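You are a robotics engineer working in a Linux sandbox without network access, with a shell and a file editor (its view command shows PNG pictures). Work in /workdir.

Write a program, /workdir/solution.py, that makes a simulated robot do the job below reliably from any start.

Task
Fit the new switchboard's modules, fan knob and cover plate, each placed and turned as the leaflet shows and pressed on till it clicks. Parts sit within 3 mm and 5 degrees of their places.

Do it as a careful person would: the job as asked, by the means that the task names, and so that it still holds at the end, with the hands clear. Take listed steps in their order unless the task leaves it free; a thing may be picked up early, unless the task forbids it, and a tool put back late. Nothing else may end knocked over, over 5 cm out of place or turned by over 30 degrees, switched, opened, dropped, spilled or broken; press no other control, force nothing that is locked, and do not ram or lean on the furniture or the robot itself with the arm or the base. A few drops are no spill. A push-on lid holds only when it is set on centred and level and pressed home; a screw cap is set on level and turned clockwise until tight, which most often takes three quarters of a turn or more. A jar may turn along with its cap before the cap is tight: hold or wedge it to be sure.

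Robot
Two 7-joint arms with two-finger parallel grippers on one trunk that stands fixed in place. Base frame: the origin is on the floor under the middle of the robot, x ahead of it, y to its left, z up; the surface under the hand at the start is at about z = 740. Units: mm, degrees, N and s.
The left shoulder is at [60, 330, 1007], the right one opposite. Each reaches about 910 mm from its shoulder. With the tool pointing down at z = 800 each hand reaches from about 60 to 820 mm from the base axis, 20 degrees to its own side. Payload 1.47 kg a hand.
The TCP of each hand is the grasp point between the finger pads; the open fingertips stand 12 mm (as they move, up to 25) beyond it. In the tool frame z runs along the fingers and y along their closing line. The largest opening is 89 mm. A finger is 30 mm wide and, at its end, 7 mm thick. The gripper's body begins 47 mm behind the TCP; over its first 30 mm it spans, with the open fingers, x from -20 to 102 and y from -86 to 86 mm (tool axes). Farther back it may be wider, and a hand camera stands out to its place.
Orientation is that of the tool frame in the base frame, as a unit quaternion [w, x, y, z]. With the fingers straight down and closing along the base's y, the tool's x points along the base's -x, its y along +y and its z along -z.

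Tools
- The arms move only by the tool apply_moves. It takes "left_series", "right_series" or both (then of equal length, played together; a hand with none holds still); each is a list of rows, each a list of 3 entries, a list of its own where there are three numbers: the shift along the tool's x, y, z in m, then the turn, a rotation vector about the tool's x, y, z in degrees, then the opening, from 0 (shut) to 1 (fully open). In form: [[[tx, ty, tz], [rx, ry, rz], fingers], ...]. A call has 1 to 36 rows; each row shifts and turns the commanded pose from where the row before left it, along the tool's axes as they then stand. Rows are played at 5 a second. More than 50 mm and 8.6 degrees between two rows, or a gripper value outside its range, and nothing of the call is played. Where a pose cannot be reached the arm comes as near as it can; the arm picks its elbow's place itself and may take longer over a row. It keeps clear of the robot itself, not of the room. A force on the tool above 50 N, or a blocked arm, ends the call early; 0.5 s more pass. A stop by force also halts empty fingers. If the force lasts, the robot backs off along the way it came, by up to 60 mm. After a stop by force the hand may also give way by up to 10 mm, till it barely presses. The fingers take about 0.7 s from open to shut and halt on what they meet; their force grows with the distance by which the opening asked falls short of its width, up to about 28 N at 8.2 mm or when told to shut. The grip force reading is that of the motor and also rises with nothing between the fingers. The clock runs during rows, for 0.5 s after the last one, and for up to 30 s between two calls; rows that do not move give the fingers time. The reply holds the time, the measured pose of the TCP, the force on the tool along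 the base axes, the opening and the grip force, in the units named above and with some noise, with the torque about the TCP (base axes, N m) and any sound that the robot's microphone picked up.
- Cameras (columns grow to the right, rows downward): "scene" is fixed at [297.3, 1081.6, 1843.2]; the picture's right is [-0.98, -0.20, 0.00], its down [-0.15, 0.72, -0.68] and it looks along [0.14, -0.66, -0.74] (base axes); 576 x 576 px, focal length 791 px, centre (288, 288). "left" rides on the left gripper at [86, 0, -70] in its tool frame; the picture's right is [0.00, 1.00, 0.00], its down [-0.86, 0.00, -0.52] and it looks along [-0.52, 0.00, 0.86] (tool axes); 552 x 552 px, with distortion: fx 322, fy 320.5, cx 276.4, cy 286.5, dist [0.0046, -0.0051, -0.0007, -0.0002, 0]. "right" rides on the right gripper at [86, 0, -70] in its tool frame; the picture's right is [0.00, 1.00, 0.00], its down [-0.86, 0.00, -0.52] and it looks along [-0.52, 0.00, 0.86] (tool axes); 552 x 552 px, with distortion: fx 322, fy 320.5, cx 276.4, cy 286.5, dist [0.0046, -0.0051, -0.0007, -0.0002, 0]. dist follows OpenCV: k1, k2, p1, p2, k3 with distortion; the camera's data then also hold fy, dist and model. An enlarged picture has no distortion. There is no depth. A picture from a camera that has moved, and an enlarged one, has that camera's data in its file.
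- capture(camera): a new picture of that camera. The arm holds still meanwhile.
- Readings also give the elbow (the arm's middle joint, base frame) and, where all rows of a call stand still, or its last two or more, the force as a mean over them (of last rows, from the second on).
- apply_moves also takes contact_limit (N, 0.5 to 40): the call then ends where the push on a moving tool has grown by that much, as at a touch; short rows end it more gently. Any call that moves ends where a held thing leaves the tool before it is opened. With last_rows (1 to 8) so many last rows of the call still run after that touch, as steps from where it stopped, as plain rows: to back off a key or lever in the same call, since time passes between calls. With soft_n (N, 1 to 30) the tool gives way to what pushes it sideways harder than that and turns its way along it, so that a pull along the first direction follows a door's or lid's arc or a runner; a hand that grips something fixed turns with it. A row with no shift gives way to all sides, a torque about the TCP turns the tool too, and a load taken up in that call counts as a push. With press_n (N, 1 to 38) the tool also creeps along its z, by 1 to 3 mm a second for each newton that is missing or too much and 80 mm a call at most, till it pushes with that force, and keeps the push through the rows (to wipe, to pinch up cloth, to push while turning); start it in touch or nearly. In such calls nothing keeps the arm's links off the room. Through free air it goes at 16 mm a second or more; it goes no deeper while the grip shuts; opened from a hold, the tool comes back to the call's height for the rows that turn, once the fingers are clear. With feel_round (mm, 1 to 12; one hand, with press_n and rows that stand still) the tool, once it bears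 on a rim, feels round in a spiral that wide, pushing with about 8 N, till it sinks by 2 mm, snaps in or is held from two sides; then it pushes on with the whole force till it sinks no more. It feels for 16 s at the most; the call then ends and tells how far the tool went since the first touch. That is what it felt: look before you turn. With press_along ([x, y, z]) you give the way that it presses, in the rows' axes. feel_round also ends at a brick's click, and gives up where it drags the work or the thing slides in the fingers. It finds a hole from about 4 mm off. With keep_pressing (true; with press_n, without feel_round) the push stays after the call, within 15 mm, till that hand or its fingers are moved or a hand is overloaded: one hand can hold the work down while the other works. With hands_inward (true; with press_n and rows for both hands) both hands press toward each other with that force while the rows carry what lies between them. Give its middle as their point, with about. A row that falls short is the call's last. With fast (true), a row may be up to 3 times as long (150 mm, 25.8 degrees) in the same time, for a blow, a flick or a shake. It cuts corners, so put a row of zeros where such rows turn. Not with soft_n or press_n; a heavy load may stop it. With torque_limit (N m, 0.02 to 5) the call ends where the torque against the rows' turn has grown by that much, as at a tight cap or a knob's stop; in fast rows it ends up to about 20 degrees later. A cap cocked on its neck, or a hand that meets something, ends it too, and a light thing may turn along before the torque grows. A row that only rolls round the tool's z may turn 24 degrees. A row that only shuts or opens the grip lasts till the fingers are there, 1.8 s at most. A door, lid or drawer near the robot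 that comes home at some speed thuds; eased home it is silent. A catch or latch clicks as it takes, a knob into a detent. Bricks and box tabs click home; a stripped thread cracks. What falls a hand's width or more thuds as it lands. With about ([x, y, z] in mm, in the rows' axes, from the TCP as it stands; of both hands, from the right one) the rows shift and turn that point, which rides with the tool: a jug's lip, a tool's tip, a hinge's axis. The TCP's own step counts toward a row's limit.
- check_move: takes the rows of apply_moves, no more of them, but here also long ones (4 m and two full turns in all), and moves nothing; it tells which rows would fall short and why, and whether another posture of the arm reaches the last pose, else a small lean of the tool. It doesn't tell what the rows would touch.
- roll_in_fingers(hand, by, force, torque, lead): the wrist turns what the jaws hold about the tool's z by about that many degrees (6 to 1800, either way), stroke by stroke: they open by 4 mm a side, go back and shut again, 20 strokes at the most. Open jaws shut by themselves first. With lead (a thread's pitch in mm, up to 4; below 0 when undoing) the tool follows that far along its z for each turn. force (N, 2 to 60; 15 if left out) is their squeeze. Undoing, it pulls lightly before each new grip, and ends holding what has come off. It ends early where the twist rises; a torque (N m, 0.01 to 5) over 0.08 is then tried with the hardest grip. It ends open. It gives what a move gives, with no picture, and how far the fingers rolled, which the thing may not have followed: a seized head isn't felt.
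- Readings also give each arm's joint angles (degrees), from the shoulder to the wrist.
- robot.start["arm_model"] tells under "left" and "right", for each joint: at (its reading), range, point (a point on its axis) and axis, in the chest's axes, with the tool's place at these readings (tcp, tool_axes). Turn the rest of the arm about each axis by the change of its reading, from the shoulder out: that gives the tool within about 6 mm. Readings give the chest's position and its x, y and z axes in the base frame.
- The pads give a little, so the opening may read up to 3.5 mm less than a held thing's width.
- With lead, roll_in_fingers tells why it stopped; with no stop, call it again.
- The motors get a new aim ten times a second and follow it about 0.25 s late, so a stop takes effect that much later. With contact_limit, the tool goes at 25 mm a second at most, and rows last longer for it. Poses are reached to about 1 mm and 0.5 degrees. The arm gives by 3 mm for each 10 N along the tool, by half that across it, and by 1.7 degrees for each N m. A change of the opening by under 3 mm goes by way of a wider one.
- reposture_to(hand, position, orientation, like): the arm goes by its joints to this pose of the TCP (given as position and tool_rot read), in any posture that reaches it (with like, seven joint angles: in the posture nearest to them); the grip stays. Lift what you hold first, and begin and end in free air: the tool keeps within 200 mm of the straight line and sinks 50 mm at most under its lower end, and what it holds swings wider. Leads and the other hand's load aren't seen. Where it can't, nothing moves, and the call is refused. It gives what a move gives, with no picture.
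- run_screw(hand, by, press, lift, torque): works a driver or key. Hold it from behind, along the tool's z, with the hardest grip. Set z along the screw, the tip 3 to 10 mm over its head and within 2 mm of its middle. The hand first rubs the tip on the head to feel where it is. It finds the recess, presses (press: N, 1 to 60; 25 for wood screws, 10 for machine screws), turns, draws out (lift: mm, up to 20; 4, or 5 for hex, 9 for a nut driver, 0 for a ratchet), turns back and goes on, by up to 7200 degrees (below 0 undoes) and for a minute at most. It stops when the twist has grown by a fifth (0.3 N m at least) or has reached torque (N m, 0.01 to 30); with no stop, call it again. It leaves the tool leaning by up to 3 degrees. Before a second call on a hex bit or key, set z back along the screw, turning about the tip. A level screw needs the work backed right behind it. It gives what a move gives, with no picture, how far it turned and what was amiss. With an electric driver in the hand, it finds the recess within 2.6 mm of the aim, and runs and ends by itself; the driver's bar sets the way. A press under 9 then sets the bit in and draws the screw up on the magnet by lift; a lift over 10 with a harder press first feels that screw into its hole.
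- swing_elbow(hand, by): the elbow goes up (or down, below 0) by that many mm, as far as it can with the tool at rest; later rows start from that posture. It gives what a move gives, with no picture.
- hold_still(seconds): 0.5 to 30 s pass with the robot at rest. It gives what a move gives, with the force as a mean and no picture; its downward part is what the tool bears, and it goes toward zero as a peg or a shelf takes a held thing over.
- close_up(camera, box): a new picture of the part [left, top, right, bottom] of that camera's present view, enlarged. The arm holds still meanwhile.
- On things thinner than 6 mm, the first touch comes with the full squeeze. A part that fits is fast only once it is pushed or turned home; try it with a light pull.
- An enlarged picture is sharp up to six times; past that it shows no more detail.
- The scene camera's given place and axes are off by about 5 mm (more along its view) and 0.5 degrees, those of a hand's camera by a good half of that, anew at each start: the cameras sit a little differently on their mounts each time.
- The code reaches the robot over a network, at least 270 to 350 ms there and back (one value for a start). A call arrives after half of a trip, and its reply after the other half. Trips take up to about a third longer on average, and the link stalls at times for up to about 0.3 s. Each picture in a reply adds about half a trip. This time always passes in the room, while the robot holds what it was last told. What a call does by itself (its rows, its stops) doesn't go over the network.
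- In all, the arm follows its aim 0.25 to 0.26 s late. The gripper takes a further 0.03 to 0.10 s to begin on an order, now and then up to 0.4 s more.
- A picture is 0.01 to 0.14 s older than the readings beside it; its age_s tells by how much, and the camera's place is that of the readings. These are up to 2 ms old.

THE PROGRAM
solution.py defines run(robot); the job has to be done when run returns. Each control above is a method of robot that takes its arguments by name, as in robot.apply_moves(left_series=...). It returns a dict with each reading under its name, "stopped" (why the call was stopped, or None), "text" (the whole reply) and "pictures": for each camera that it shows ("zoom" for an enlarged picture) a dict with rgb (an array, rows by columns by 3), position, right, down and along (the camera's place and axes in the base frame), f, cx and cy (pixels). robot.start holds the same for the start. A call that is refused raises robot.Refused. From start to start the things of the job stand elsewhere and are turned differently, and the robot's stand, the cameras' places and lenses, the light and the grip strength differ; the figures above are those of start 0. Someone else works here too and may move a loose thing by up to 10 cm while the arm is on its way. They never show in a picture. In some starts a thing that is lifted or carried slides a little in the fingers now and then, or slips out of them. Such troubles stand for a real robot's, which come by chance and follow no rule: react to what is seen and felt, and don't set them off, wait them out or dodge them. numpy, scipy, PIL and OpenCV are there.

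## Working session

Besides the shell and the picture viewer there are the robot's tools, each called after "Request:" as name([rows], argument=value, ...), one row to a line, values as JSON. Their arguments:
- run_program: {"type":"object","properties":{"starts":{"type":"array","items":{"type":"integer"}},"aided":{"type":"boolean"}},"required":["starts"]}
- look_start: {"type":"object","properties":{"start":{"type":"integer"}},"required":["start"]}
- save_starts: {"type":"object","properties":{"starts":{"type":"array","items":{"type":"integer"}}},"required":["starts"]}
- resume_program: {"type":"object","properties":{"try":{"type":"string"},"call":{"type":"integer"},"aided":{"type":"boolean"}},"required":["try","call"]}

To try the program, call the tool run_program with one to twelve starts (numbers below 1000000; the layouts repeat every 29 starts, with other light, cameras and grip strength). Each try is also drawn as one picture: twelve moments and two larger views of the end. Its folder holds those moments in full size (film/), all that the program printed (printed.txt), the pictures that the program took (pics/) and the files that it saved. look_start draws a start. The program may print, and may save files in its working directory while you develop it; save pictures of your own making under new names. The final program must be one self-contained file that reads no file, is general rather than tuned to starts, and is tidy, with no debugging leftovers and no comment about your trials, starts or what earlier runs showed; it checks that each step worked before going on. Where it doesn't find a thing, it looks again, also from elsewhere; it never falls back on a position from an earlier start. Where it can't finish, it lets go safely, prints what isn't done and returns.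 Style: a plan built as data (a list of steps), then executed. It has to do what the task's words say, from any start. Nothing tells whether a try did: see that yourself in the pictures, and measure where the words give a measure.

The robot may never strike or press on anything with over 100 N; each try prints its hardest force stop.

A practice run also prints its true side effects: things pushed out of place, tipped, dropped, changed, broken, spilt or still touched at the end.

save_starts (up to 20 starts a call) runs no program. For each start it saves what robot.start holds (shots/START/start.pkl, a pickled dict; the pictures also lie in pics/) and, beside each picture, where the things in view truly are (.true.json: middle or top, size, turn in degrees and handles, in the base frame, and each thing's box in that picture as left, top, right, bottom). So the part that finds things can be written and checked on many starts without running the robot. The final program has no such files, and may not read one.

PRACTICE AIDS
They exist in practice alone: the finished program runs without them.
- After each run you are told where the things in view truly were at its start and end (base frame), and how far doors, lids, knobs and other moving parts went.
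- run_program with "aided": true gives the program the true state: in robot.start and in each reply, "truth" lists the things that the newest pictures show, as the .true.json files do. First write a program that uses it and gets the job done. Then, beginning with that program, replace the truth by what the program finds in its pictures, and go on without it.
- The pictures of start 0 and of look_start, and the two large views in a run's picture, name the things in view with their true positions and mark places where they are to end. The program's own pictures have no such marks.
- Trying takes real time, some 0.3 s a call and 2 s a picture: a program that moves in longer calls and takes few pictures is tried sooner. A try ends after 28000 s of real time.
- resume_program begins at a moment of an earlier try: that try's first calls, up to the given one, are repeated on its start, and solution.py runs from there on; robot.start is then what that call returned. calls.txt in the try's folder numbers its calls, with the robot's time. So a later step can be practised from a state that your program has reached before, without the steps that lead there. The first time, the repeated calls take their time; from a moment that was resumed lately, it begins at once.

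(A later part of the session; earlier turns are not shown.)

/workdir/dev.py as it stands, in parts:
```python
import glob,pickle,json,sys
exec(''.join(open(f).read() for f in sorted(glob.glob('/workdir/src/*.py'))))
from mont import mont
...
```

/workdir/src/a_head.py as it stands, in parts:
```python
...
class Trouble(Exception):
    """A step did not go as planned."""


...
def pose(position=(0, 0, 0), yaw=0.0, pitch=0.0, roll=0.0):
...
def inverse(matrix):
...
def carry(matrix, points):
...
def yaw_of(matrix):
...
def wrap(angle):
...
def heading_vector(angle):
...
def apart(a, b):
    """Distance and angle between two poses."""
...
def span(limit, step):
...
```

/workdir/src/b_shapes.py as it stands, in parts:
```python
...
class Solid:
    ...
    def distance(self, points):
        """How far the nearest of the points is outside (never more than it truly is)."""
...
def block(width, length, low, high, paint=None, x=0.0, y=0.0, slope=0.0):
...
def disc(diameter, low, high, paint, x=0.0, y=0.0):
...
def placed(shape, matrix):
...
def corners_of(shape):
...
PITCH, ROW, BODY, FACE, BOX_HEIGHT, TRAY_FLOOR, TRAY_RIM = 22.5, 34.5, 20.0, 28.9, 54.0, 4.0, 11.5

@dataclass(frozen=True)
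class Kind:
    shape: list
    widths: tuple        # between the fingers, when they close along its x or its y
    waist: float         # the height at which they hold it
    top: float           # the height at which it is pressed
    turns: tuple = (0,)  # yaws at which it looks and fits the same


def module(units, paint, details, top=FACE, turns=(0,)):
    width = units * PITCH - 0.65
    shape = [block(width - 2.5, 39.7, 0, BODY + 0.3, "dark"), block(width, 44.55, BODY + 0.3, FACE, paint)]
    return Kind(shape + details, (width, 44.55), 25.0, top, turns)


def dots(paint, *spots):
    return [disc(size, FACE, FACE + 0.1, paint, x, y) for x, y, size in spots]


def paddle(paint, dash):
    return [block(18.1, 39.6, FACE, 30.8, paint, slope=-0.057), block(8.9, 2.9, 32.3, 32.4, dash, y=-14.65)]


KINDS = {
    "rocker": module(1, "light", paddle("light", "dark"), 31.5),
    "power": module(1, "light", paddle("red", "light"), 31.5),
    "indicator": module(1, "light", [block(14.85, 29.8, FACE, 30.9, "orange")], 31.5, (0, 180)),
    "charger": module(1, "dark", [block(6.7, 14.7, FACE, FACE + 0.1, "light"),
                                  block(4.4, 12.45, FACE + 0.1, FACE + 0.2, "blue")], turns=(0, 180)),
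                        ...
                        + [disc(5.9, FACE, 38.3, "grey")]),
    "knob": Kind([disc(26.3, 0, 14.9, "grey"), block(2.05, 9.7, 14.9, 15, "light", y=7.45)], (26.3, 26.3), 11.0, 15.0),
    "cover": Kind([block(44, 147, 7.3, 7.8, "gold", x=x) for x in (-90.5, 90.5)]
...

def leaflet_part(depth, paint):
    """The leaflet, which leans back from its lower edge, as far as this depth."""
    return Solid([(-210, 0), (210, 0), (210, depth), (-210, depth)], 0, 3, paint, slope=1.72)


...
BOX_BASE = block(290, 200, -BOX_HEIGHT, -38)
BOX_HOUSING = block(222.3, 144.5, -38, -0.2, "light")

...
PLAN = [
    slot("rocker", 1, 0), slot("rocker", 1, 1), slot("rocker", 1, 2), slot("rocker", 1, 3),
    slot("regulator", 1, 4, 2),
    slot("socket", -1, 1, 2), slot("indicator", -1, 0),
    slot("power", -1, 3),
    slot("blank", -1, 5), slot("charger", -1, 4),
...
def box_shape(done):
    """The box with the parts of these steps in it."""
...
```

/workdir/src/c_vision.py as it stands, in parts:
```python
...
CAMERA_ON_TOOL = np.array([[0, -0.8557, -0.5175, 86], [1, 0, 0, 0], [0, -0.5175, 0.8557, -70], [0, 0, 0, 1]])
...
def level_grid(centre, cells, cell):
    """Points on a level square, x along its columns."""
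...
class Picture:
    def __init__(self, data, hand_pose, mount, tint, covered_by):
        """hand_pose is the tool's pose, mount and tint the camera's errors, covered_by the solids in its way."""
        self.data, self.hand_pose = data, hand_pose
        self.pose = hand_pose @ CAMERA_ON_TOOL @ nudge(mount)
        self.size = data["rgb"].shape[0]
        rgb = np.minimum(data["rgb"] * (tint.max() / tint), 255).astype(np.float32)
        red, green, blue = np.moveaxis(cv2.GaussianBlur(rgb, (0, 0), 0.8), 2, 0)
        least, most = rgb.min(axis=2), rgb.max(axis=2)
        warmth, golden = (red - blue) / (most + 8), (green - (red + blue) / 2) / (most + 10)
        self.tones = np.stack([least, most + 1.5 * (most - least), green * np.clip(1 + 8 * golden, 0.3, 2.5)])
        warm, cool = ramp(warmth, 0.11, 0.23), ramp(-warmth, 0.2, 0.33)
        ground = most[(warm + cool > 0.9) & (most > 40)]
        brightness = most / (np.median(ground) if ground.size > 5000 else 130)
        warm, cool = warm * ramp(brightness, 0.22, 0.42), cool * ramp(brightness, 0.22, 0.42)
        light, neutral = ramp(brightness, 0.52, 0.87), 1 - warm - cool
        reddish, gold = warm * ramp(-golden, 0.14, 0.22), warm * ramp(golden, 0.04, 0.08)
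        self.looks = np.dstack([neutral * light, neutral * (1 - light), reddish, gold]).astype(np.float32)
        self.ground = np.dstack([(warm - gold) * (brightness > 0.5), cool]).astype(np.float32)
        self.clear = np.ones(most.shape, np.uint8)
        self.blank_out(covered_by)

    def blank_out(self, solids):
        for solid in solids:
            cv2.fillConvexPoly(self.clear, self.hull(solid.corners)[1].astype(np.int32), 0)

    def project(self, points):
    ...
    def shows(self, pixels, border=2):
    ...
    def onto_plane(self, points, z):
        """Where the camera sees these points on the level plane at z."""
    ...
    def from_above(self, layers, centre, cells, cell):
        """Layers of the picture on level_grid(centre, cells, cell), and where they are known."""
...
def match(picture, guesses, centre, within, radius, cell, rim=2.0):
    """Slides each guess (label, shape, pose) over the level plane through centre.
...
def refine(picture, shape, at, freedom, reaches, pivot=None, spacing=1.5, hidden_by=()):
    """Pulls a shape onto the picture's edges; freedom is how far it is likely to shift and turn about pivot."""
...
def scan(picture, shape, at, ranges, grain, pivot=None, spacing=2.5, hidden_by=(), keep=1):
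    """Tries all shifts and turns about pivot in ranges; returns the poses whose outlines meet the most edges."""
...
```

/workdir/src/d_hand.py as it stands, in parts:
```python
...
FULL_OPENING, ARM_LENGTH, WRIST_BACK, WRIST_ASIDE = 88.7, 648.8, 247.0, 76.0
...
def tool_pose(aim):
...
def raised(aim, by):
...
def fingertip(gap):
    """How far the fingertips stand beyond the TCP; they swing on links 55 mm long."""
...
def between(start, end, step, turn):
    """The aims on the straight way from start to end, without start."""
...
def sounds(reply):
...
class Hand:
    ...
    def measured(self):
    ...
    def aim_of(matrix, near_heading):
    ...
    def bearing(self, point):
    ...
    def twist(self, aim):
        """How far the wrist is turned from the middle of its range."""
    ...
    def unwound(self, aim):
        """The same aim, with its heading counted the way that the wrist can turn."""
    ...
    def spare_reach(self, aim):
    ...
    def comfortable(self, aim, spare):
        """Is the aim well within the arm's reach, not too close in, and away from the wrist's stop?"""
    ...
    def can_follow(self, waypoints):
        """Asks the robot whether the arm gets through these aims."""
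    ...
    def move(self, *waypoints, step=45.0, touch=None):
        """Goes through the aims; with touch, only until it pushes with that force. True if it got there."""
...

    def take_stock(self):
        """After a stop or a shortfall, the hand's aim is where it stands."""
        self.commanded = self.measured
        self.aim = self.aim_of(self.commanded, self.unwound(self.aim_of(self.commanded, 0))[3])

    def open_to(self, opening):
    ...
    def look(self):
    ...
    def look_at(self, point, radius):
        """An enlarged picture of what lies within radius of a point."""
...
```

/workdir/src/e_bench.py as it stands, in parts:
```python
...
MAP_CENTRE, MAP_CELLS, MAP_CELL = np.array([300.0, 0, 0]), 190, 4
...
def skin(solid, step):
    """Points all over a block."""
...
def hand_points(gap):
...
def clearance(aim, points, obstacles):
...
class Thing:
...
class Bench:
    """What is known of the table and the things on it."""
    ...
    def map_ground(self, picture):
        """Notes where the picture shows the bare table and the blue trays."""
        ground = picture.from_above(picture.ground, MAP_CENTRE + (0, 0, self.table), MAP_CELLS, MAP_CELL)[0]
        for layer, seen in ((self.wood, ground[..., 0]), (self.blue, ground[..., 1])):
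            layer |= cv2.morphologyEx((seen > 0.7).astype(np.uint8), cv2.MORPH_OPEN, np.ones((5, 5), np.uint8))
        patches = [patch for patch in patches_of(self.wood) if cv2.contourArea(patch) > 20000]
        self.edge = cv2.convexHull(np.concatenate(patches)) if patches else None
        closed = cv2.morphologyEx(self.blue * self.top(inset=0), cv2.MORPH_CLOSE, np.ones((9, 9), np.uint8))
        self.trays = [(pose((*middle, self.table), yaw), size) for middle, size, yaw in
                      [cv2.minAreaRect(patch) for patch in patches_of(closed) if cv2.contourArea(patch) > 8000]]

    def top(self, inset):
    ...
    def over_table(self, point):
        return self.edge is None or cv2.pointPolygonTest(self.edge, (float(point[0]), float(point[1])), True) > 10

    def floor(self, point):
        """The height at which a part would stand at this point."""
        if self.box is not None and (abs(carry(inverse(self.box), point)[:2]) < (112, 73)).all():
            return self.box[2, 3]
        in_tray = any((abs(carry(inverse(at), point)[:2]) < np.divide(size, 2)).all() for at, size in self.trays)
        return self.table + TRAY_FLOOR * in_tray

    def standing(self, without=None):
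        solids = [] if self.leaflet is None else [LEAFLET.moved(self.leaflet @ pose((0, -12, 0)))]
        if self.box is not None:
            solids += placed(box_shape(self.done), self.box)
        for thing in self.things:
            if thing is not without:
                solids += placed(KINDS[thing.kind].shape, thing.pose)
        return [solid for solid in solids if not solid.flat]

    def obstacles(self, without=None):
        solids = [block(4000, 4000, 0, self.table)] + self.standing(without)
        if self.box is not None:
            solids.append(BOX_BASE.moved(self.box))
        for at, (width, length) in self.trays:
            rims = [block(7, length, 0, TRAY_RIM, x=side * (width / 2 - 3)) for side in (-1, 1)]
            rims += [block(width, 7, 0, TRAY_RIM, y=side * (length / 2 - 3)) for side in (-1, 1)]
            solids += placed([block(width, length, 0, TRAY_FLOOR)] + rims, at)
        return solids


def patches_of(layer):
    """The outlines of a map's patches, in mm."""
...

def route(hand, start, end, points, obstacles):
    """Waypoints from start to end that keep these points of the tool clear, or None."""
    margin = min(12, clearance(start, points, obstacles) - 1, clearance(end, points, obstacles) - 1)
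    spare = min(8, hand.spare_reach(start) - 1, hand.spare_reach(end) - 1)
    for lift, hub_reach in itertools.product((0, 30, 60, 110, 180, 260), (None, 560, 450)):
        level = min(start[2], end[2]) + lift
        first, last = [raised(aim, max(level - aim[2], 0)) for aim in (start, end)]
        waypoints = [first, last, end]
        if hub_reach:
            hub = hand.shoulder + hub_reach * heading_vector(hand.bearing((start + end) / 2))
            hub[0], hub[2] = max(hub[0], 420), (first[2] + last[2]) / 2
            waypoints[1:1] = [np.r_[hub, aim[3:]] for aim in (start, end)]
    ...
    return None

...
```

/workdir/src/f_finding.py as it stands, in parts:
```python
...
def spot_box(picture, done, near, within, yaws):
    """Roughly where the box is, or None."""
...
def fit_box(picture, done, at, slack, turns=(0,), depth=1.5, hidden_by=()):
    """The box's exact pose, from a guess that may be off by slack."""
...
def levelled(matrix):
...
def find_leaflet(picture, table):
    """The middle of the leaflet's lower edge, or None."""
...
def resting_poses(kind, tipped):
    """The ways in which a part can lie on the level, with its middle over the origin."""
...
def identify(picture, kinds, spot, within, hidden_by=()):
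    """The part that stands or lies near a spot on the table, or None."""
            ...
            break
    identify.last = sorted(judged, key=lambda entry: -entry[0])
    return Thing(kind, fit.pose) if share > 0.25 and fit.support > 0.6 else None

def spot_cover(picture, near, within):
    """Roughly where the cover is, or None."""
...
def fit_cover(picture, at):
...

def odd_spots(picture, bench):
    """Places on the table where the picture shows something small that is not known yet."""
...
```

View /workdir/tmp/m.png

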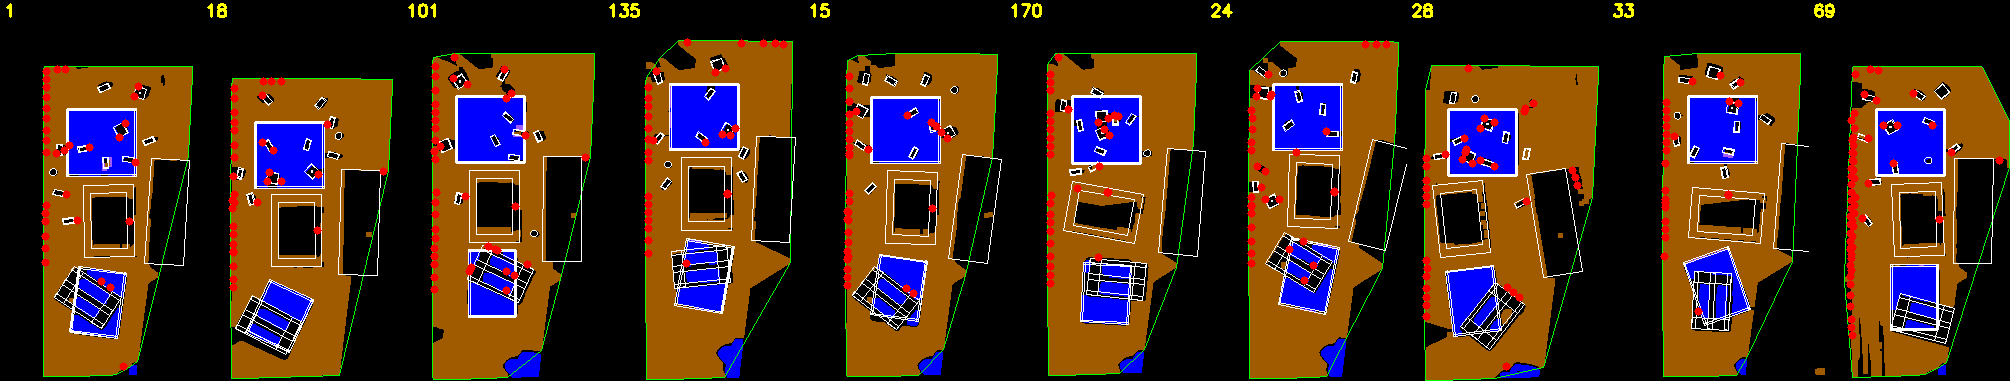

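```bash
cd /workdir && python3 - <<'E'
p='/workdir/src/b_shapes.py'; s=open(p).read()
a=s.index("@dataclass(frozen=True)\nclass Kind"); b=s.index("def dots(")
s=s[:a]+'''@dataclass(frozen=True)
class Kind:
    shape: list          # as it is seen
    bulk: list           # as it stands in the way
    widths: tuple        # between the fingers, when they close along its x or its y
    waist: float         # the height at which they hold it
    top: float           # the height at which they press it
    let_go: tuple        # the least and the most that it may be above its seat when they let go
    turns: tuple = (0,)  # yaws at which it looks and fits the same


def module(units, paint, details, top=FACE, turns=(0,)):
    width = units * PITCH - 0.65
    shape = [block(width - 2.5, 39.7, 0, BODY + 0.3, "dark"), block(width, 44.55, BODY + 0.3, FACE, paint)] + details
    return Kind(shape, [solid for solid in shape if not solid.flat], (width, 44.55), 25.0, top, (10, 17), turns)


def cover_frame(low, high):
    return ([block(44, 147, low, high, "gold", x=x) for x in (-90.5, 90.5)]
            + [block(225, length, low, high, "gold", y=y) for y, length in ((-65.5, 16), (0, 23), (65.5, 16))])


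'''+s[b:]
a=s.index('    "knob": Kind('); b=s.index("\n\ndef leaflet_part")
s=s[:a]+'''    "knob": Kind([KNOB, block(2.05, 9.7, 14.9, 15, "light", y=7.45)], [KNOB], (26.3, 26.3), 11.0, 15.0, (5, 8)),
    "cover": Kind(cover_frame(7.3, 7.8), cover_frame(0, 8), (None, 23.0), 6.0, 8.0, (5, 16), (0, 180)),
}
PARTS = [kind for kind in KINDS if kind != "cover"]
'''+s[b:]
s=s.replace("KINDS = {\n",'KNOB = disc(26.3, 0, 14.9, "grey")\nKINDS = {\n')
s=s.replace("BOX_HOUSING =","BOX_ARROW = block(44, 30, -38, -37, y=86)\nBOX_HOUSING =")
open(p,'w').write(s)

p='/workdir/src/e_bench.py'; s=open(p).read()
s=s.replace('''        self.trays = [(pose((*middle, self.table), yaw), size) for middle, size, yaw in
                      [cv2.minAreaRect(patch) for patch in patches_of(closed) if cv2.contourArea(patch) > 8000]]
''','''        self.trays = [cv2.convexHull(patch) for patch in patches_of(closed) if cv2.contourArea(patch) > 8000]
''')
s=s.replace("self.edge is None or cv2.pointPolygonTest(self.edge, (float(point[0]), float(point[1])), True) > 10","self.edge is None or depth_in(self.edge, point) > 5")
s=s.replace('''        in_tray = any((abs(carry(inverse(at), point)[:2]) < np.divide(size, 2)).all() for at, size in self.trays)
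        return self.table + TRAY_FLOOR * in_tray
''','''        return self.table + TRAY_FLOOR * any(depth_in(tray, point) > 0 for tray in self.trays)
''')
s=s.replace("solids += placed(box_shape(self.done), self.box)","solids += placed([BOX_ARROW] + box_shape(self.done), self.box)")
s=s.replace("placed(KINDS[thing.kind].shape, thing.pose)","placed(KINDS[thing.kind].bulk, thing.pose)")
s=s.replace("        for at, (width, length) in self.trays:","        for middle, (width, length), yaw in map(cv2.minAreaRect, self.trays):")
s=s.replace("TRAY_FLOOR)] + rims, at)\n        return solids\n",'''TRAY_FLOOR)] + rims, pose((*middle, self.table), yaw))
        return solids

    def free_spots(self, without):
        """Level places with room round them, on the table and in the trays."""
        level = [solid for solid in self.obstacles(without) if solid.corners[:, 2].max() > self.table + TRAY_FLOOR + 1]
        seen = cv2.erode((self.wood | self.blue) * self.top(inset=20), np.ones((9, 9), np.uint8))
        points = level_grid(MAP_CENTRE + (0, 0, self.table + 8), MAP_CELLS, MAP_CELL)[::7, ::7][seen[::7, ::7] > 0]
        return [np.r_[point[:2], self.floor(point)] for point in points
                if min(solid.distance(point[None]) for solid in level + self.shadows(without)) > 42]

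    def shadows(self, without):
        """The room under things that overhang the table."""
        solids = [solid for thing in self.things if thing is not without for solid in placed(KINDS[thing.kind].bulk, thing.pose)]
        return [Solid(solid.corners[:, :2], 0, solid.corners[:, 2].max(), None) for solid in solids]


def depth_in(outline, point):
    return cv2.pointPolygonTest(outline, (float(point[0]), float(point[1])), True)
''')
a=s.index("def route(")
s=s[:a]
open(p,'w').write(s)

p='/workdir/src/f_finding.py'; s=open(p).read()
a=s.index("def odd_spots(")
s=s[:a]+'''def still_there(picture, thing):
    """False if the picture shows the thing's place without it."""
    if not picture.shows(picture.project(corners_of(placed(KINDS[thing.kind].bulk, thing.pose))), 5).all():
        return True
    radius, cell = (150, 4) if thing.kind == "cover" else (44, 1.5)
    return match(picture, [(None, KINDS[thing.kind].shape, thing.pose)], thing.middle, 4, radius, cell)[0][1] > 0.15


def odd_spot(picture, bench, passed_over):
    """A place on the table where the picture shows something small that is not known yet, or None."""
    unknown = copy.copy(picture)
    unknown.clear = picture.clear.copy()
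    unknown.blank_out(bench.standing(), margin=3)
    centre = MAP_CENTRE + (0, 0, bench.table)
    grid = level_grid(centre, MAP_CELLS, MAP_CELL)
    stuff = unknown.from_above(picture.looks, centre, MAP_CELLS, MAP_CELL)[0][..., :3].sum(axis=2) * bench.top(inset=8)
    peaks = cv2.GaussianBlur(stuff, (0, 0), 9 / MAP_CELL) - cv2.GaussianBlur(stuff, (0, 0), 45 / MAP_CELL)
    for spot in passed_over:
        peaks[np.linalg.norm(grid - picture.onto_plane(spot + (0, 0, 20), bench.table), axis=2) < 32] = 0
    if peaks.max() < 0.2:
        return None
    peak = grid[np.unravel_index(peaks.argmax(), peaks.shape)]
    weights = stuff * (np.linalg.norm(grid - peak, axis=2) < 30)
    spot = picture.onto_plane((grid * weights[..., None]).sum(axis=(0, 1)) / weights.sum(), bench.table + 20)
    return np.r_[spot[:2], bench.floor(spot)]


def fit_in_hand(picture, kind, expected):
    """The pose in the tool's frame of what the fingers hold, or None. It can slide and swing between the pads."""
    shape, at = KINDS[kind].shape, picture.hand_pose @ expected
    pivot = picture.hand_pose @ pose(carry(expected, (0, 0, KINDS[kind].waist)))
    guesses = [at] + scan(picture, shape, at, [span(12, 1.5), [0], span(7.5, 1.5), [0], span(24, 4), [0]], 1.5, pivot, keep=4)
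    freedom = (3, 0.7, 2, 0.7, 4, 6 if kind == "knob" else 1)
    fits = [refine(picture, shape, guess, freedom, (2, 1.5, 1, 0.6), pivot, 1.2) for guess in guesses]
    best = max(fits, key=lambda fit: fit.evidence)
    best = fits[0] if fits[0].evidence > 0.92 * best.evidence else best
    return inverse(picture.hand_pose) @ best.pose if best.support > 0.55 else None


'''
open(p,'w').write(s)
p='/workdir/src/c_vision.py'; s=open(p).read()
s=s.replace('''    def blank_out(self, solids):
        for solid in solids:
            cv2.fillConvexPoly(self.clear, self.hull(solid.corners)[1].astype(np.int32), 0)
''','''    def blank_out(self, solids, margin):
        for solid in solids:
            hull = self.hull(solid.corners)[1].astype(np.int32)
            cv2.fillConvexPoly(self.clear, hull, 0)
            cv2.polylines(self.clear, [hull], True, 0, 2 * margin)
''').replace("self.blank_out(covered_by)","self.blank_out(covered_by, margin=1)")
open(p,'w').write(s)
E
cat > src/g_planning.py <<'E'
# ---------------------------------------------------------------- planning moves

HOVER, SPARE_OPENING, RELEASE = 42.0, 15.0, 6.0
LEANS, TIPPING_LEANS = (0, -12, 12, 24, 35, 45), (-28, -20, -10, 0, 15, 30, 45, 55, 62)


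def route(hand, start, end, points, obstacles, allowed=lambda aim: True):
    """Waypoints from start to end that keep these points of the tool clear, or None."""
    margin = min(12, clearance(start, points, obstacles) - 1, clearance(end, points, obstacles) - 1)
    spare = min(8, hand.spare_reach(start) - 1, hand.spare_reach(end) - 1)
    for lift, hub_reach in itertools.product((0, 30, 60, 110, 180, 260), (None, 620, 540, 460)):
        level = min(start[2], end[2]) + lift
        first, last = [raised(aim, max(level - aim[2], 0)) for aim in (start, end)]
        waypoints = [first, last, end]
        if hub_reach:
            hub = hand.shoulder + hub_reach * heading_vector(hand.bearing((start + end) / 2))
            hub[0], hub[2] = max(hub[0], 420), (first[2] + last[2]) / 2
            waypoints[1:1] = [np.r_[hub, aim[3:]] for aim in (start, end)]
        aims = [aim for a, b in zip([start] + waypoints, waypoints) for aim in between(a, b, 20, 10)]
        if (all(hand.spare_reach(aim) > spare and allowed(aim) for aim in aims)
                and all(clearance(aim, points, obstacles) > margin for aim in aims)):
            return [b for a, b in zip([start] + waypoints, waypoints) if not np.allclose(a, b)] or [end]
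    return None


def aim_with(point_of_tool, point, heading, lean):
    """The aim that brings a point of the tool to a point in the room."""
    return np.r_[point - carry(tool_pose((0, 0, 0, heading, lean)), point_of_tool), heading, lean]


def viewpoints(hand, point, distance, obstacles, swings=(0, -30, 30, -60, 60), leans=(20, 35, 50)):
    """Aims from which the hand's camera sees a point past the fingers, the most direct ones first."""
    sight = CAMERA_ON_TOOL[:3, 3] + distance * np.array([-math.sin(math.radians(20)), 0, math.cos(math.radians(20))])
    for lean, swing in itertools.product(leans, swings):
        aim = hand.unwound(aim_with(sight, point, hand.bearing(point) + swing, lean))
        if hand.comfortable(aim, 25) and clearance(aim, hand_points(FULL_OPENING), obstacles) > 20:
            yield aim


def stretch(hand, aim):
    """How awkward it is for the arm to come down to an aim; infinite if it cannot."""
    if not (hand.comfortable(aim, 8) and hand.comfortable(raised(aim, HOVER), 8) and -31 < aim[4] < 66):
        return math.inf
    return abs(aim[4]) / 15 + max(0, 35 - hand.spare_reach(aim)) / 15 + max(0, abs(hand.twist(aim)) - 100) / 25


def crowding(aim, gap, obstacles):
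    room = clearance(aim, hand_points(round(gap)), obstacles)
    return 4 / room if room > 1.4 else math.inf


@dataclass
class Grip:
    hand: Hand
    kind: str
    width: float
    held: np.ndarray   # the thing's pose in the tool's frame

    def aim_for(self, at):
        """The aim at which the thing has this pose."""
        return self.hand.unwound(Hand.aim_of(at @ inverse(self.held), 0))

    def points(self):
        load = np.concatenate([skin(solid, 12) for solid in KINDS[self.kind].bulk])
        return np.concatenate([hand_points(round(self.width)), carry(self.held, load)])


def grips(hands, thing, obstacles):
    """The ways to take a thing as it lies, each with its cost."""
    kind = KINDS[thing.kind]
    for angle in range(0, 360, 15 if thing.kind == "knob" else 90):
        line, width = thing.pose[:3, :3] @ heading_vector(angle), kind.widths[angle // 90 % 2]
        if width is None or abs(line[2]) > 0.25:
            continue
        for lean in LEANS if thing.upright else TIPPING_LEANS:
            pad = (-0.2 * np.clip(lean, -45, 45), 0, fingertip(width) - 4)
            aim = aim_with(pad, thing.middle, math.degrees(math.atan2(line[0], -line[1])), lean)
            costs = [stretch(hand, aim) for hand in hands]
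            crowded = crowding(aim, width + SPARE_OPENING, obstacles) if min(costs) < math.inf else math.inf
            for hand, cost in zip(hands, costs):
                if cost + crowded < math.inf:
                    yield cost + crowded, Grip(hand, thing.kind, width, inverse(tool_pose(aim)) @ thing.pose)


def seats(step, box):
    return [box @ pose(step.place, turn) for turn in KINDS[step.kind].turns]


def letting_go(grip, seat, obstacles):
    """The cost of bringing a gripped part to its seat, and how far above it the fingers have to let go."""
    aim, (least, most) = grip.aim_for(seat), KINDS[grip.kind].let_go
    cost = stretch(grip.hand, aim)
    if cost < math.inf:
        for height in np.arange(least, most + 0.1):
            if clearance(raised(aim, height), hand_points(round(grip.width + RELEASE)), obstacles) > 1.2:
                return cost + 0.15 * (height - least), height
    return math.inf, most


def ways_to_seat(hands, thing, step, bench):
    """(cost, grip, seat) for each way to carry a thing straight to its seat."""
    obstacles, others = bench.obstacles(), bench.obstacles(without=thing)
    ways = [(cost + letting_go(grip, seat, others)[0], grip, seat)
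            for cost, grip in grips(hands, thing, obstacles) for seat in seats(step, bench.box)]
    return sorted((way for way in ways if way[0] < math.inf), key=lambda way: way[0])


def ways_to_set_down(options, thing, bench, onward):
    """(cost, grip, pose) for setting a thing on a free spot; onward(pose) is the cost of going on from there."""
    others, ways = bench.obstacles(without=thing), []
    rests = list(resting_poses(thing.kind, thing.pose[2, 2] < -0.5))[:4]
    spots = sorted(bench.free_spots(without=thing), key=lambda spot: np.linalg.norm(spot - bench.box[:3, 3] + (150, 0, 0)))
    for spot, rest, yaw in itertools.product(spots[:60], rests, range(0, 360, 30)):
        at = pose(spot, yaw) @ rest
        further = onward(at) + np.linalg.norm(spot - thing.middle) / 400
        for cost, grip in options if further < math.inf else ():
            if abs((at @ inverse(grip.held))[2, 1]) < 0.25:
                ways.append((cost + stretch(grip.hand, grip.aim_for(at)) + further, grip, at))
    for cost, grip, at in sorted(ways, key=lambda way: way[0]):
        if cost < math.inf and crowding(grip.aim_for(at), grip.width + SPARE_OPENING, others) < 1.5:
            yield cost, grip, at


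def onward_cost(hands, thing, step, bench):
    """A function that tells the cost of carrying a thing to its seat from a pose on the table."""
    others = bench.obstacles(without=thing)
    options = [(cost + letting_go(grip, seat, others)[0], grip) for seat in seats(step, bench.box)
               for cost, grip in grips(hands, Thing(thing.kind, seat @ pose((0, 0, 25))), others)]
    options = sorted(options, key=lambda option: option[0])[:6]
    return lambda at: min([cost + stretch(grip.hand, grip.aim_for(at)) for cost, grip in options], default=math.inf)


def ways_to_press(hands, step, bench, obstacles):
    """(cost, hand, aim, opening) for the ways to set the fingertips on a seated part."""
    opening = 17 if step.kind == "regulator" else 0
    top = carry(bench.box, np.add(step.place, (0, 0, KINDS[step.kind].top)))
    ways = []
    for hand, swing, lean in itertools.product(hands, range(0, 360, 15), (0, 15, 25, 35, 45)):
        aim = hand.unwound(aim_with((-14 if lean else 0, 0, fingertip(opening)), top, yaw_of(bench.box) + swing, lean))
        cost = stretch(hand, aim) + abs(aim[3] - hand.aim[3]) / 90 + np.linalg.norm(aim[:3] - hand.aim[:3]) / 100
        if cost < math.inf:
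            ways.append((cost + crowding(raised(aim, 0.7), opening, obstacles), hand, aim, opening))
    return sorted((way for way in ways if way[0] < math.inf), key=lambda way: way[0])


E
cat > src/h_job.py <<'E'
# ---------------------------------------------------------------- the job

# From where the table is looked over: the hand, and the point at which it looks.
SURVEY = [("left", (720, 50)), ("left", (640, 420)), ("right", (740, -300)), ("right", (560, -60)),
          ("right", (540, -400)), ("left", (520, 150)), ("left", (760, 250)), ("right", (780, -80))]
ATTEMPTS = 12


class Job:
    def __init__(self, robot):
        self.robot, self.bench = robot, Bench()
        self.hands = {side: Hand(robot, side) for side in ("left", "right")}
        self.parked, self.failed = set(), []
        self.grip = self.load = None

    # ---- going about

    def travel(self, hand, aim):
        """Brings a hand to an aim, with the other one out of its way. False if there is no way."""
        for other in self.hands.values():
            if other is not hand:
                self.park(other)
        self.parked.discard(hand)
        return self.go(hand, aim)

    def go(self, hand, aim):
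        loaded = self.grip is not None and self.grip.hand is hand
        points = self.grip.points() if loaded else hand_points(round(max(hand.gap, hand.opening)))
        for _ in range(3):
            waypoints = route(hand, hand.aim, aim, points, self.bench.obstacles(without=self.load),
                              self.bench.over_table if loaded else lambda aim: True)
            if waypoints is None or not hand.can_follow(waypoints):
                return False
            if hand.move(*waypoints):
                return True
            if hand.reply["stopped"]:
                self.rise(hand, 30)
                raise Trouble(f"the {hand.side} hand was stopped on its way: {hand.reply['stopped']}")
        return False

    def park(self, hand):
        if hand not in self.parked:
            places = [(x, hand.shoulder[1] * aside, z, 0, 15) for x, aside, z in ((380, 1.4, 1020), (440, 1.2, 1060), (480, 1.4, 980))]
            if not any(self.go(hand, hand.unwound(place)) for place in places):
                raise Trouble(f"the {hand.side} hand finds no way aside")
            self.parked.add(hand)

    def rise(self, hand, by):
        """Straight up, as far as the arm reaches."""
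        heights = [height for height in np.linspace(by, 0, 6)[:-1] if hand.spare_reach(raised(hand.aim, height)) > 2]
        if heights:
            hand.move(raised(hand.aim, heights[0]))

    def view(self, hand, point, distance):
        if self.grip is None:
            hand.opening = FULL_OPENING
        return any(self.travel(hand, aim) for aim in viewpoints(hand, point, distance, self.bench.obstacles(without=self.load)))

    def nearest_hands(self, point):
        return sorted(self.hands.values(), key=lambda hand: np.linalg.norm(hand.shoulder - point))

    # ---- looking

    def get_ready(self):
        """Finds the box and the leaflet, calibrates both cameras on the box, and finds the parts."""
        bench = self.bench
        for side, point in SURVEY:
            hand = self.hands[side]
            if (bench.box is None or bench.leaflet is None) and self.view(hand, np.r_[point, bench.table], 420):
                picture = hand.look()
                if bench.leaflet is None:
                    bench.leaflet = find_leaflet(picture, bench.table)
                if bench.box is None:
                    self.find_box(hand, picture, np.r_[620, 60, bench.table + BOX_HEIGHT], 300, range(0, 360, 8), (0, 180))
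        if bench.box is None:
            raise Trouble("the box is nowhere to be seen")
        for hand in self.hands.values():
            self.calibrate(hand)
        self.survey(SURVEY[:3], lambda: False)
        self.survey(SURVEY[3:], lambda: len(bench.things) >= len(PLAN))

    def find_box(self, hand, picture, near, within, yaws, turns=(0,)):
        bench = self.bench
        guess = spot_box(picture, bench.done, near, within, yaws)
        if guess is not None:
            fit = fit_box(hand.look_at(guess[:3, 3], 150), bench.done, guess, 10, turns, 8, self.load_solids(picture))
            if fit.support > 0.6:
                bench.box = levelled(fit.pose)
                return True
        return False

    def find_box_again(self, hand):
        near = self.bench.box[:3, 3]
        for offset in ((0, 0, 0), (-80, 60, 0), (40, -80, 0)):
            if self.view(hand, near + offset, 340) and self.find_box(hand, hand.look(), near, 140, yaw_of(self.bench.box) + span(48, 8)):
                return
        raise Trouble("the box is not where it was")

    def load_solids(self, picture):
        return [] if self.grip is None else placed(KINDS[self.grip.kind].bulk, picture.hand_pose @ self.grip.held)

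    def calibrate(self, hand):
        bench = self.bench
        for _ in range(3):
            options = list(viewpoints(hand, bench.box[:3, 3], 230, bench.obstacles(), range(-75, 76, 25), (5, 20, 35, 50)))
            views = []
            while options and len(views) < 4:
                novelty = [min([apart(tool_pose(aim), picture.hand_pose)[1] for picture, _ in views] or [abs(hand.twist(aim))])
                           for aim in options]
                if self.travel(hand, options.pop(int(np.argmax(novelty)))):
                    picture = hand.look_at(bench.box[:3, 3], 115)
                    fit = fit_box(picture, bench.done, bench.box, 8, depth=8)
                    if fit.support < 0.7:
                        break
                    views.append((picture, fit.pose))
            if len(views) >= 3:
                bench.box = calibrate(hand, views)
                if hand is self.hands["left"]:
                    bench.table = bench.box[2, 3] - BOX_HEIGHT
                return
            self.find_box_again(hand)
        raise Trouble(f"the {hand.side} camera could not be calibrated")

    def survey(self, views, enough):
        for side, point in views:
            if enough():
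                return
            if self.view(self.hands[side], np.r_[point, self.bench.table], 420):
                self.look_over(self.hands[side])

    def look_over(self, hand):
        """Brings what is known of the loose things in view up to date."""
        bench, picture = self.bench, hand.look()
        bench.map_ground(picture)
        bench.things = [thing for thing in bench.things if still_there(picture, thing)]
        if not any(thing.kind == "cover" for thing in bench.things):
            guess = spot_cover(picture, picture.onto_plane(carry(picture.pose, (0, -20, 100)), bench.table + TRAY_RIM), 320)
            cover = None if guess is None else fit_cover(hand.look_at(guess[:3, 3], 160), guess)
            bench.things += [cover] if cover else []
        passed_over = []
        while len(passed_over) < 16 and (spot := odd_spot(picture, bench, passed_over)) is not None:
            passed_over.append(spot)
            thing = identify(hand.look_at(spot + (0, 0, 20), 62), PARTS, spot, 18)
            if thing:
                bench.things = [other for other in bench.things if np.linalg.norm(other.middle - thing.middle) > 15] + [thing]

    def things_for(self, step):
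        """The loose things that may be this step's part. One that is tipped over is known only by its size."""
        def found():
            alike = [thing for thing in self.bench.things if KINDS[thing.kind].widths == KINDS[step.kind].widths]
            return ([thing for thing in alike if thing.upright and thing.kind == step.kind]
                    or [thing for thing in alike if not thing.upright])

        self.survey(SURVEY, found)
        if not found():
            raise Trouble(f"no {step.kind} is to be seen")
        return found()

    def look_for(self, thing):
        """Looks round the place where a thing went missing."""
        self.bench.things = [other for other in self.bench.things if other is not thing]
        for hand in self.nearest_hands(thing.middle):
            if self.view(hand, np.r_[thing.middle[:2], self.bench.table], 380):
                return self.look_over(hand)

    # ---- handling

    def choose(self, step):
        """A thing, a grip on it, the pose to bring it to, and whether that is its seat or a stop on the way."""
        bench, hands, things = self.bench, list(self.hands.values()), self.things_for(step)
        ways = [(cost + 0.5 * (grip.hand in self.parked), thing, grip, seat) for thing in things if thing.upright
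                for cost, grip, seat in ways_to_seat(hands, thing, step, bench)]
        for _, thing, grip, seat in sorted(ways, key=lambda way: way[0])[:10]:
            if self.practicable(thing, grip, seat @ pose((0, 0, KINDS[step.kind].let_go[1]))):
                return thing, grip, seat, True
        for thing in things:
            options = sorted(grips(hands, thing, bench.obstacles()), key=lambda option: option[0])
            onward = onward_cost(hands, thing, step, bench) if thing.upright else lambda at: 0
            for _, grip, at in itertools.islice(ways_to_set_down(options[:8] if thing.upright else options, thing, bench, onward), 30):
                if self.practicable(thing, grip, at):
                    return thing, grip, at, False
        raise Trouble(f"there is no way to carry the {step.kind}")

    def practicable(self, thing, grip, at):
        """Has the arm a way to the thing and on with it, by a grip that has not failed yet?"""
        hand, bench, pick, place = grip.hand, self.bench, grip.aim_for(thing.pose), grip.aim_for(at)
        if sum(np.allclose(pick, aim, atol=6) for aim in self.failed) >= 2:
            return False
        there = route(hand, hand.aim, raised(pick, HOVER), hand_points(round(grip.width + SPARE_OPENING)), bench.obstacles())
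        onward = there and route(hand, raised(pick, HOVER), raised(place, HOVER - 15), grip.points(), bench.obstacles(thing), bench.over_table)
        return bool(onward) and hand.can_follow(there + [pick, raised(pick, HOVER)] + onward + [place])

    def take(self, thing, grip):
        """Picks a thing up. False if it turned out to lie otherwise, so that the plan has to be made anew."""
        hand, planned = grip.hand, grip.aim_for(thing.pose)
        hand.opening = grip.width + SPARE_OPENING
        self.failed.append(planned)
        if not self.travel(hand, raised(planned, HOVER)):
            raise Trouble(f"the hand does not get to the {thing.kind}")
        if thing.kind == "cover":
            seen = fit_cover(hand.look(), thing.pose)
        else:
            foot = np.r_[corners_of(placed(KINDS[thing.kind].bulk, thing.pose)).mean(axis=0)[:2], self.bench.floor(thing.middle)]
            seen = identify(hand.look_at(thing.middle, 55), PARTS, foot, 12)
        if seen is None:
            self.rise(hand, 40)
            self.look_for(thing)
            return False
        turned = [seen.pose @ pose(yaw=turn) for turn in KINDS[seen.kind].turns]
        before, known_as = thing.pose, thing.kind
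        thing.kind, thing.pose = seen.kind, min(turned, key=lambda at: apart(at, before)[1])
        off, twisted = apart(before, thing.pose)
        if thing.kind != known_as or off > 7 or twisted > 8:
            return False
        aim = grip.aim_for(thing.pose)
        hand.move(raised(aim, 28))
        if not hand.move(aim + hand.miss(), step=4, touch=5):
            self.rise(hand, HOVER)
            self.look_for(thing)
            raise Trouble(f"the fingers met something on the way down to the {thing.kind}")
        hand.open_to(0)
        if not hand.holds(grip.width):
            hand.open_to(grip.width + SPARE_OPENING)
            self.rise(hand, HOVER)
            self.look_for(thing)
            raise Trouble(f"the fingers missed the {thing.kind}")
        self.grip, self.load = grip, thing
        hand.move(raised(aim, HOVER))
        self.check_load()
        self.failed.pop()
        return True

    def check_load(self):
        hand, thing = self.grip.hand, self.load
        if not hand.holds(self.grip.width):
            self.grip = self.load = None
            thing.pose = pose((thing.middle + hand.aim[:3]) / 2)
            self.rise(hand, 40)
            self.look_for(thing)
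            raise Trouble(f"the {thing.kind} slipped from the fingers")

    def bring_over(self, at, height):
        """Carries the load to a height above a pose, and sees how it sits in the fingers by then."""
        grip, hand = self.grip, self.grip.hand
        arrived = self.travel(hand, raised(grip.aim_for(at), height))
        self.check_load()
        if not arrived:
            raise Trouble(f"the {grip.kind} cannot be brought to its place")
        middle = carry(hand.measured @ grip.held, (0, 0, KINDS[grip.kind].waist))
        held = fit_in_hand(hand.look() if grip.kind == "cover" else hand.look_at(middle, 45), grip.kind, grip.held)
        if held is not None:
            grip.held = held
        return held is not None

    def release(self, at):
        hand, thing = self.grip.hand, self.load
        hand.open_to(self.grip.width + RELEASE)
        thing.pose, self.grip, self.load = at, None, None
        self.rise(hand, 30)

    def set_down(self, at):
        self.bring_over(at, HOVER - 15)
        hand, aim = self.grip.hand, self.grip.aim_for(at)
        hand.move(raised(aim, 14))
        hand.move(raised(aim + hand.miss(), -2), step=2, touch=3)
        self.release(at)

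    def set_into(self, step, seat):
        """Sets the load into the mouth of its place and lets go of it."""
        bench, grip, hand = self.bench, self.grip, self.grip.hand
        in_box = inverse(bench.box) @ seat
        for _ in range(4):
            if not self.bring_over(bench.box @ in_box, HOVER):
                raise Trouble(f"it cannot be seen how the {step.kind} sits in the fingers")
            picture = hand.look()
            fit = fit_box(picture, bench.done, bench.box, 6, hidden_by=self.load_solids(picture))
            if fit.support < 0.6:
                self.find_box_again(hand)
                continue
            bench.box = levelled(fit.pose)
            seat = bench.box @ in_box
            cost, height = letting_go(grip, seat, bench.obstacles(without=self.load))
            if cost == math.inf:
                raise Trouble(f"the {step.kind} does not sit well enough in the fingers")
            aim, most = grip.aim_for(seat), KINDS[step.kind].let_go[1]
            hand.move(raised(aim, most + 17), step=10)
            hand.move(raised(aim + hand.miss(), most + 6), step=3, touch=4)
            hand.heard = ""
            if not hand.reply["stopped"]:
                hand.move(raised(aim + hand.miss(), height), step=2, touch=4)
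            self.check_load()
            if hand.measured[2, 3] - aim[2] < most + 1:
                return self.release(seat)
            hand.move(raised(aim, HOVER), step=15)
        raise Trouble(f"the {step.kind} does not go into its place")

    def press_home(self, step, thing):
        bench = self.bench
        for _, hand, aim, opening in ways_to_press(list(self.hands.values()), step, bench, bench.obstacles(without=thing))[:8]:
            hand.opening = opening
            if self.travel(hand, raised(aim, 26)):
                break
        else:
            raise Trouble(f"there is no way to press the {step.kind}")
        hand.open_to(opening)
        for force in (6, 10, 14):
            hand.move(raised(aim + hand.miss() * (force == 6), -2 - force), step=2, touch=force)
            if "snap" in hand.heard:
                break
        above = hand.measured[2, 3] - aim[2]
        hand.move(raised(aim, 50))
        if "pop" in hand.heard:
            raise Failure(f"a part came unclipped as the {step.kind} was pressed")
        if "snap" not in hand.heard or above > 3:
            self.look_for(thing)
            raise Trouble(f"the {step.kind} did not click home")
        bench.things.remove(thing)
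        bench.done.append(step)

    def free_hand(self):
        """Sets down what is still held: where it was taken from, or else on a free spot."""
        if self.grip is None:
            return
        grip, thing = self.grip, self.load
        elsewhere = ways_to_set_down([(0, grip)], thing, self.bench, lambda at: 0)
        on_table = thing.pose[2, 3] < self.bench.table + BOX_HEIGHT - BODY - 1 or thing.kind == "cover"
        for at in itertools.chain([thing.pose] * on_table, (at for _, _, at in itertools.islice(elsewhere, 12))):
            try:
                return self.set_down(at)
            except Trouble:
                if self.grip is None:
                    return
        raise Failure(f"there is no place to set the {thing.kind} down")

    def carry_out(self, step):
        for _ in range(ATTEMPTS):
            try:
                thing, grip, at, is_seat = self.choose(step)
                if not self.take(thing, grip):
                    continue
                if is_seat:
                    self.set_into(step, at)
                    return self.press_home(step, thing)
                self.set_down(at)
            except Trouble as trouble:
                print(f"Trying again: {trouble}.")
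                self.free_hand()
        raise Failure(f"the {step.kind} could not be fitted")

    def withdraw(self):
        for hand in self.hands.values():
            self.park(hand)


def run(robot):
    job = Job(robot)
    try:
        job.get_ready()
        for step in PLAN:
            job.carry_out(step)
    except (Trouble, Failure, robot.Refused) as trouble:
        print(f"Stopped: {trouble}.")
    job.withdraw()
    left = [step.kind for step in PLAN if step not in job.bench.done]
    print("Not fitted: " + ", ".join(left) + "." if left else "All parts are fitted.")
E
python3 - <<'E'
p='/workdir/src/a_head.py'; s=open(p).read()
s=s.replace('''    """A step did not go as planned."""
''','''    """A step did not go as planned, but can be tried again."""


class Failure(Exception):
    """The job cannot be finished."""
''')
open(p,'w').write(s)
p='/workdir/src/d_hand.py'; s=open(p).read()
s=s.replace('''    def take_stock(self):''','''    def miss(self):
        """By how much friction keeps the hand beside its aim, in x, y and heading."""
        return np.clip(self.aim - self.aim_of(self.measured, self.aim[3]), -2.5, 2.5) * (1, 1, 0, 1, 0)

    def holds(self, width):
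        return -4.5 < self.gap - width < 2

    def take_stock(self):''')
open(p,'w').write(s)
E
cat > hooks.py <<'E'


# ======== dev hooks
import pickle,time,traceback
np.set_printoptions(suppress=True,precision=1,linewidth=200)
_S=dict(n=0,t=0,calls=0,truth=None,depth=0,pics=0)
def _log(*a): print('%3d %6.1f'%(_S['calls'],_S['t']),*a,flush=True)
def _pp(M): return None if M is None else '%s y%.1f t%.1f'%(M[:3,3].round(1),yaw_of(M),math.degrees(math.acos(min(1,M[2,2]))))
def _wrap(owner,name,after=None,before=None):
    f=owner[name] if isinstance(owner,dict) else getattr(owner,name)
    def g(*a,**k):
        if before: before(*a,**k)
        r=f(*a,**k)
        if after: after(r,*a,**k)
        return r
    if isinstance(owner,dict): owner[name]=g
    else: setattr(owner,name,g)
def _pic(r,h,d):
    _S['pics']+=1; r.n=_S['pics']
    dd=dict(d); dd['rgb']=cv2.imencode('.jpg',d['rgb'],[1,97,cv2.IMWRITE_JPEG_SAMPLING_FACTOR,cv2.IMWRITE_JPEG_SAMPLING_FACTOR_444])[1]
    pickle.dump(dict(data=dd,hand=r.hand_pose,mount=h.mount,tint=h.tint,gap=h.gap,side=h.side,truth=_S['truth'],call=_S['calls']),open('p%03d.pkl'%r.n,'wb'))
_wrap(Hand,'picture',_pic)
def _tr(kind,M):
    T=[t for t in _S['truth'] or [] if kind in t['name'] and 'tray' not in t['name']]
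    if not T or M is None: return ''
    t=min(T,key=lambda t:np.linalg.norm(t['centre']-M[:3,3])); c=carry(M,(0,0,t['size'][2]/2 if kind!='grid' else -27))
    return ' | err %s y%.1f tilt%s'%((c-t['centre']).round(1),wrap(yaw_of(M)-t['yaw']),t['tilt'])
def _keep(name,pic,**k): pickle.dump(k,open('a%03d_%s.pkl'%(pic.n,name),'wb'))
G=globals()
def _id(r,p,kinds,spot,within,*a,**k):
    _keep('identify',p,spot=spot,within=within,result=r and (r.kind,r.pose)); w,sh,f,kd=identify_.last[0] if hasattr(identify_,'last') else identify.last[0]
    _log('  identify p%d'%p.n,spot.round(),r and r.kind,_pp(f.pose),'%s w%d sh%.2f sup%.2f'%(kd,w,sh,f.support),_tr(kd,f.pose))
identify_=identify
_wrap(G,'identify',_id)
_wrap(G,'fit_cover',lambda r,p,at:(_keep('cover',p,at=at),_log('  cover p%d'%p.n,_pp(r and r.pose),_tr('cover',r and r.pose))))
_wrap(G,'fit_box',lambda r,p,done,at,*a,**k:(_keep('box',p,at=at,done=len(done),result=r.pose,hidden=[(s.corners) for s in k.get('hidden_by',())]),_log('  box p%d'%p.n,_pp(r.pose),'sup%.2f'%r.support,_tr('grid',r.pose))))
_wrap(G,'find_leaflet',lambda r,p,t:_log('  leaflet p%d'%p.n,_pp(r)))
_wrap(G,'calibrate',lambda r,h,v:_log('  cal',h.side,h.mount.round(2).tolist(),_pp(r)))
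def _ih(r,p,kind,e):
    _keep('inhand',p,kind=kind,expected=e,result=r)
    if r is None: return _log('  inhand p%d NONE'%p.n)
    m=(0,0,KINDS[kind].waist); _log('  inhand p%d'%p.n,'shift',carry(r,m)-carry(e,m),'turn',Rotation.from_matrix(r[:3,:3]@e[:3,:3].T).as_rotvec(degrees=True),_tr(kind,p.hand_pose@r))
_wrap(G,'fit_in_hand',_ih)
_wrap(Job,'carry_out',before=lambda j,s:_log('STEP',len(j.bench.done),s.kind))
_wrap(Job,'choose',lambda r,j,s:_log(' plan',r[0].kind,_pp(r[0].pose),r[1].hand.side,'w%d'%r[1].width,'pick',r[1].aim_for(r[0].pose).round(),'place',r[1].aim_for(r[2]).round(),'seat' if r[3] else 'RELAY'))
def _mv(r,h,*w,**k):
    if k.get('touch') or not r:
        _log('   move',h.side[0],'ok' if r else 'SHORT' if not h.reply['stopped'] else 'stop','to',np.array(w[-1]),'off',h.aim_of(h.measured,w[-1][3])-w[-1],'F',np.array(h.reply[h.side+'_contact_force']),'gap',h.gap,sounds(h.reply),
             '' if r or k.get('touch') else [l for l in h.reply['text'].splitlines() if 'short' in l or 'stop' in l]+[h.reply[h.side+'_joint angles']])
_wrap(Hand,'move',_mv)
_wrap(Hand,'open_to',lambda r,h,o:_log('   grip',round(o),'gap',h.gap,sounds(h.reply)))
_wrap(Hand,'can_follow',lambda r,h,w:r or _log('   cannot',h.side,np.array(w[-1]),_S.get('check','')[:260].replace('\n',' ')))
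_wrap(G,'route',lambda r,h,a,b,*x:r or _log('   noroute',h.side,a,b))
_run=run
def _instrument(robot):
    for name in ('apply_moves','capture','close_up','check_move','reposture_to','swing_elbow','hold_still'):
        def after(r,*a,_n=name,**k):
            _S['calls']+=1; _S['t']=r.get('t',_S['t'])
            if r.get('truth'): _S['truth']=r['truth']
            if _n=='check_move': _S['check']=r['text'][r['text'].find('short'):]
            elif sounds(r): _log('   SOUND',sounds(r))
        _wrap(robot,name,after)
def run(robot):
    _instrument(robot); t0=time.time()
    try: _run(robot)
    except Exception: traceback.print_exc(file=__import__('sys').stdout)
    print('real %.0f s, cpu %.0f s, %d pictures'%(time.time()-t0,time.process_time(),_S['pics']))
E
cat > build.py <<'E'
import glob,sys
s=''.join(open(f).read() for f in sorted(glob.glob('/workdir/src/*.py')))
if '--dev' in sys.argv:
    s=s.replace('    return Thing(kind, fit.pose) if share','    identify.last = sorted(judged, key=lambda entry: -entry[0])\n    return Thing(kind, fit.pose) if share')
    s+=open('/workdir/hooks.py').read()
for a in sys.argv[1:]:
    if a.endswith('.py'): s+='\n'+open(a).read()
open('/workdir/solution.py','w').write(s); compile(s,'solution.py','exec'); print(len(s.splitlines()),'lines')
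E
sed -i '/identify.last = /d' src/f_finding.py; python3 build.py --dev; python3 -m pyflakes solution.py 2>/dev/null | head
```

```text
1511 lines
```

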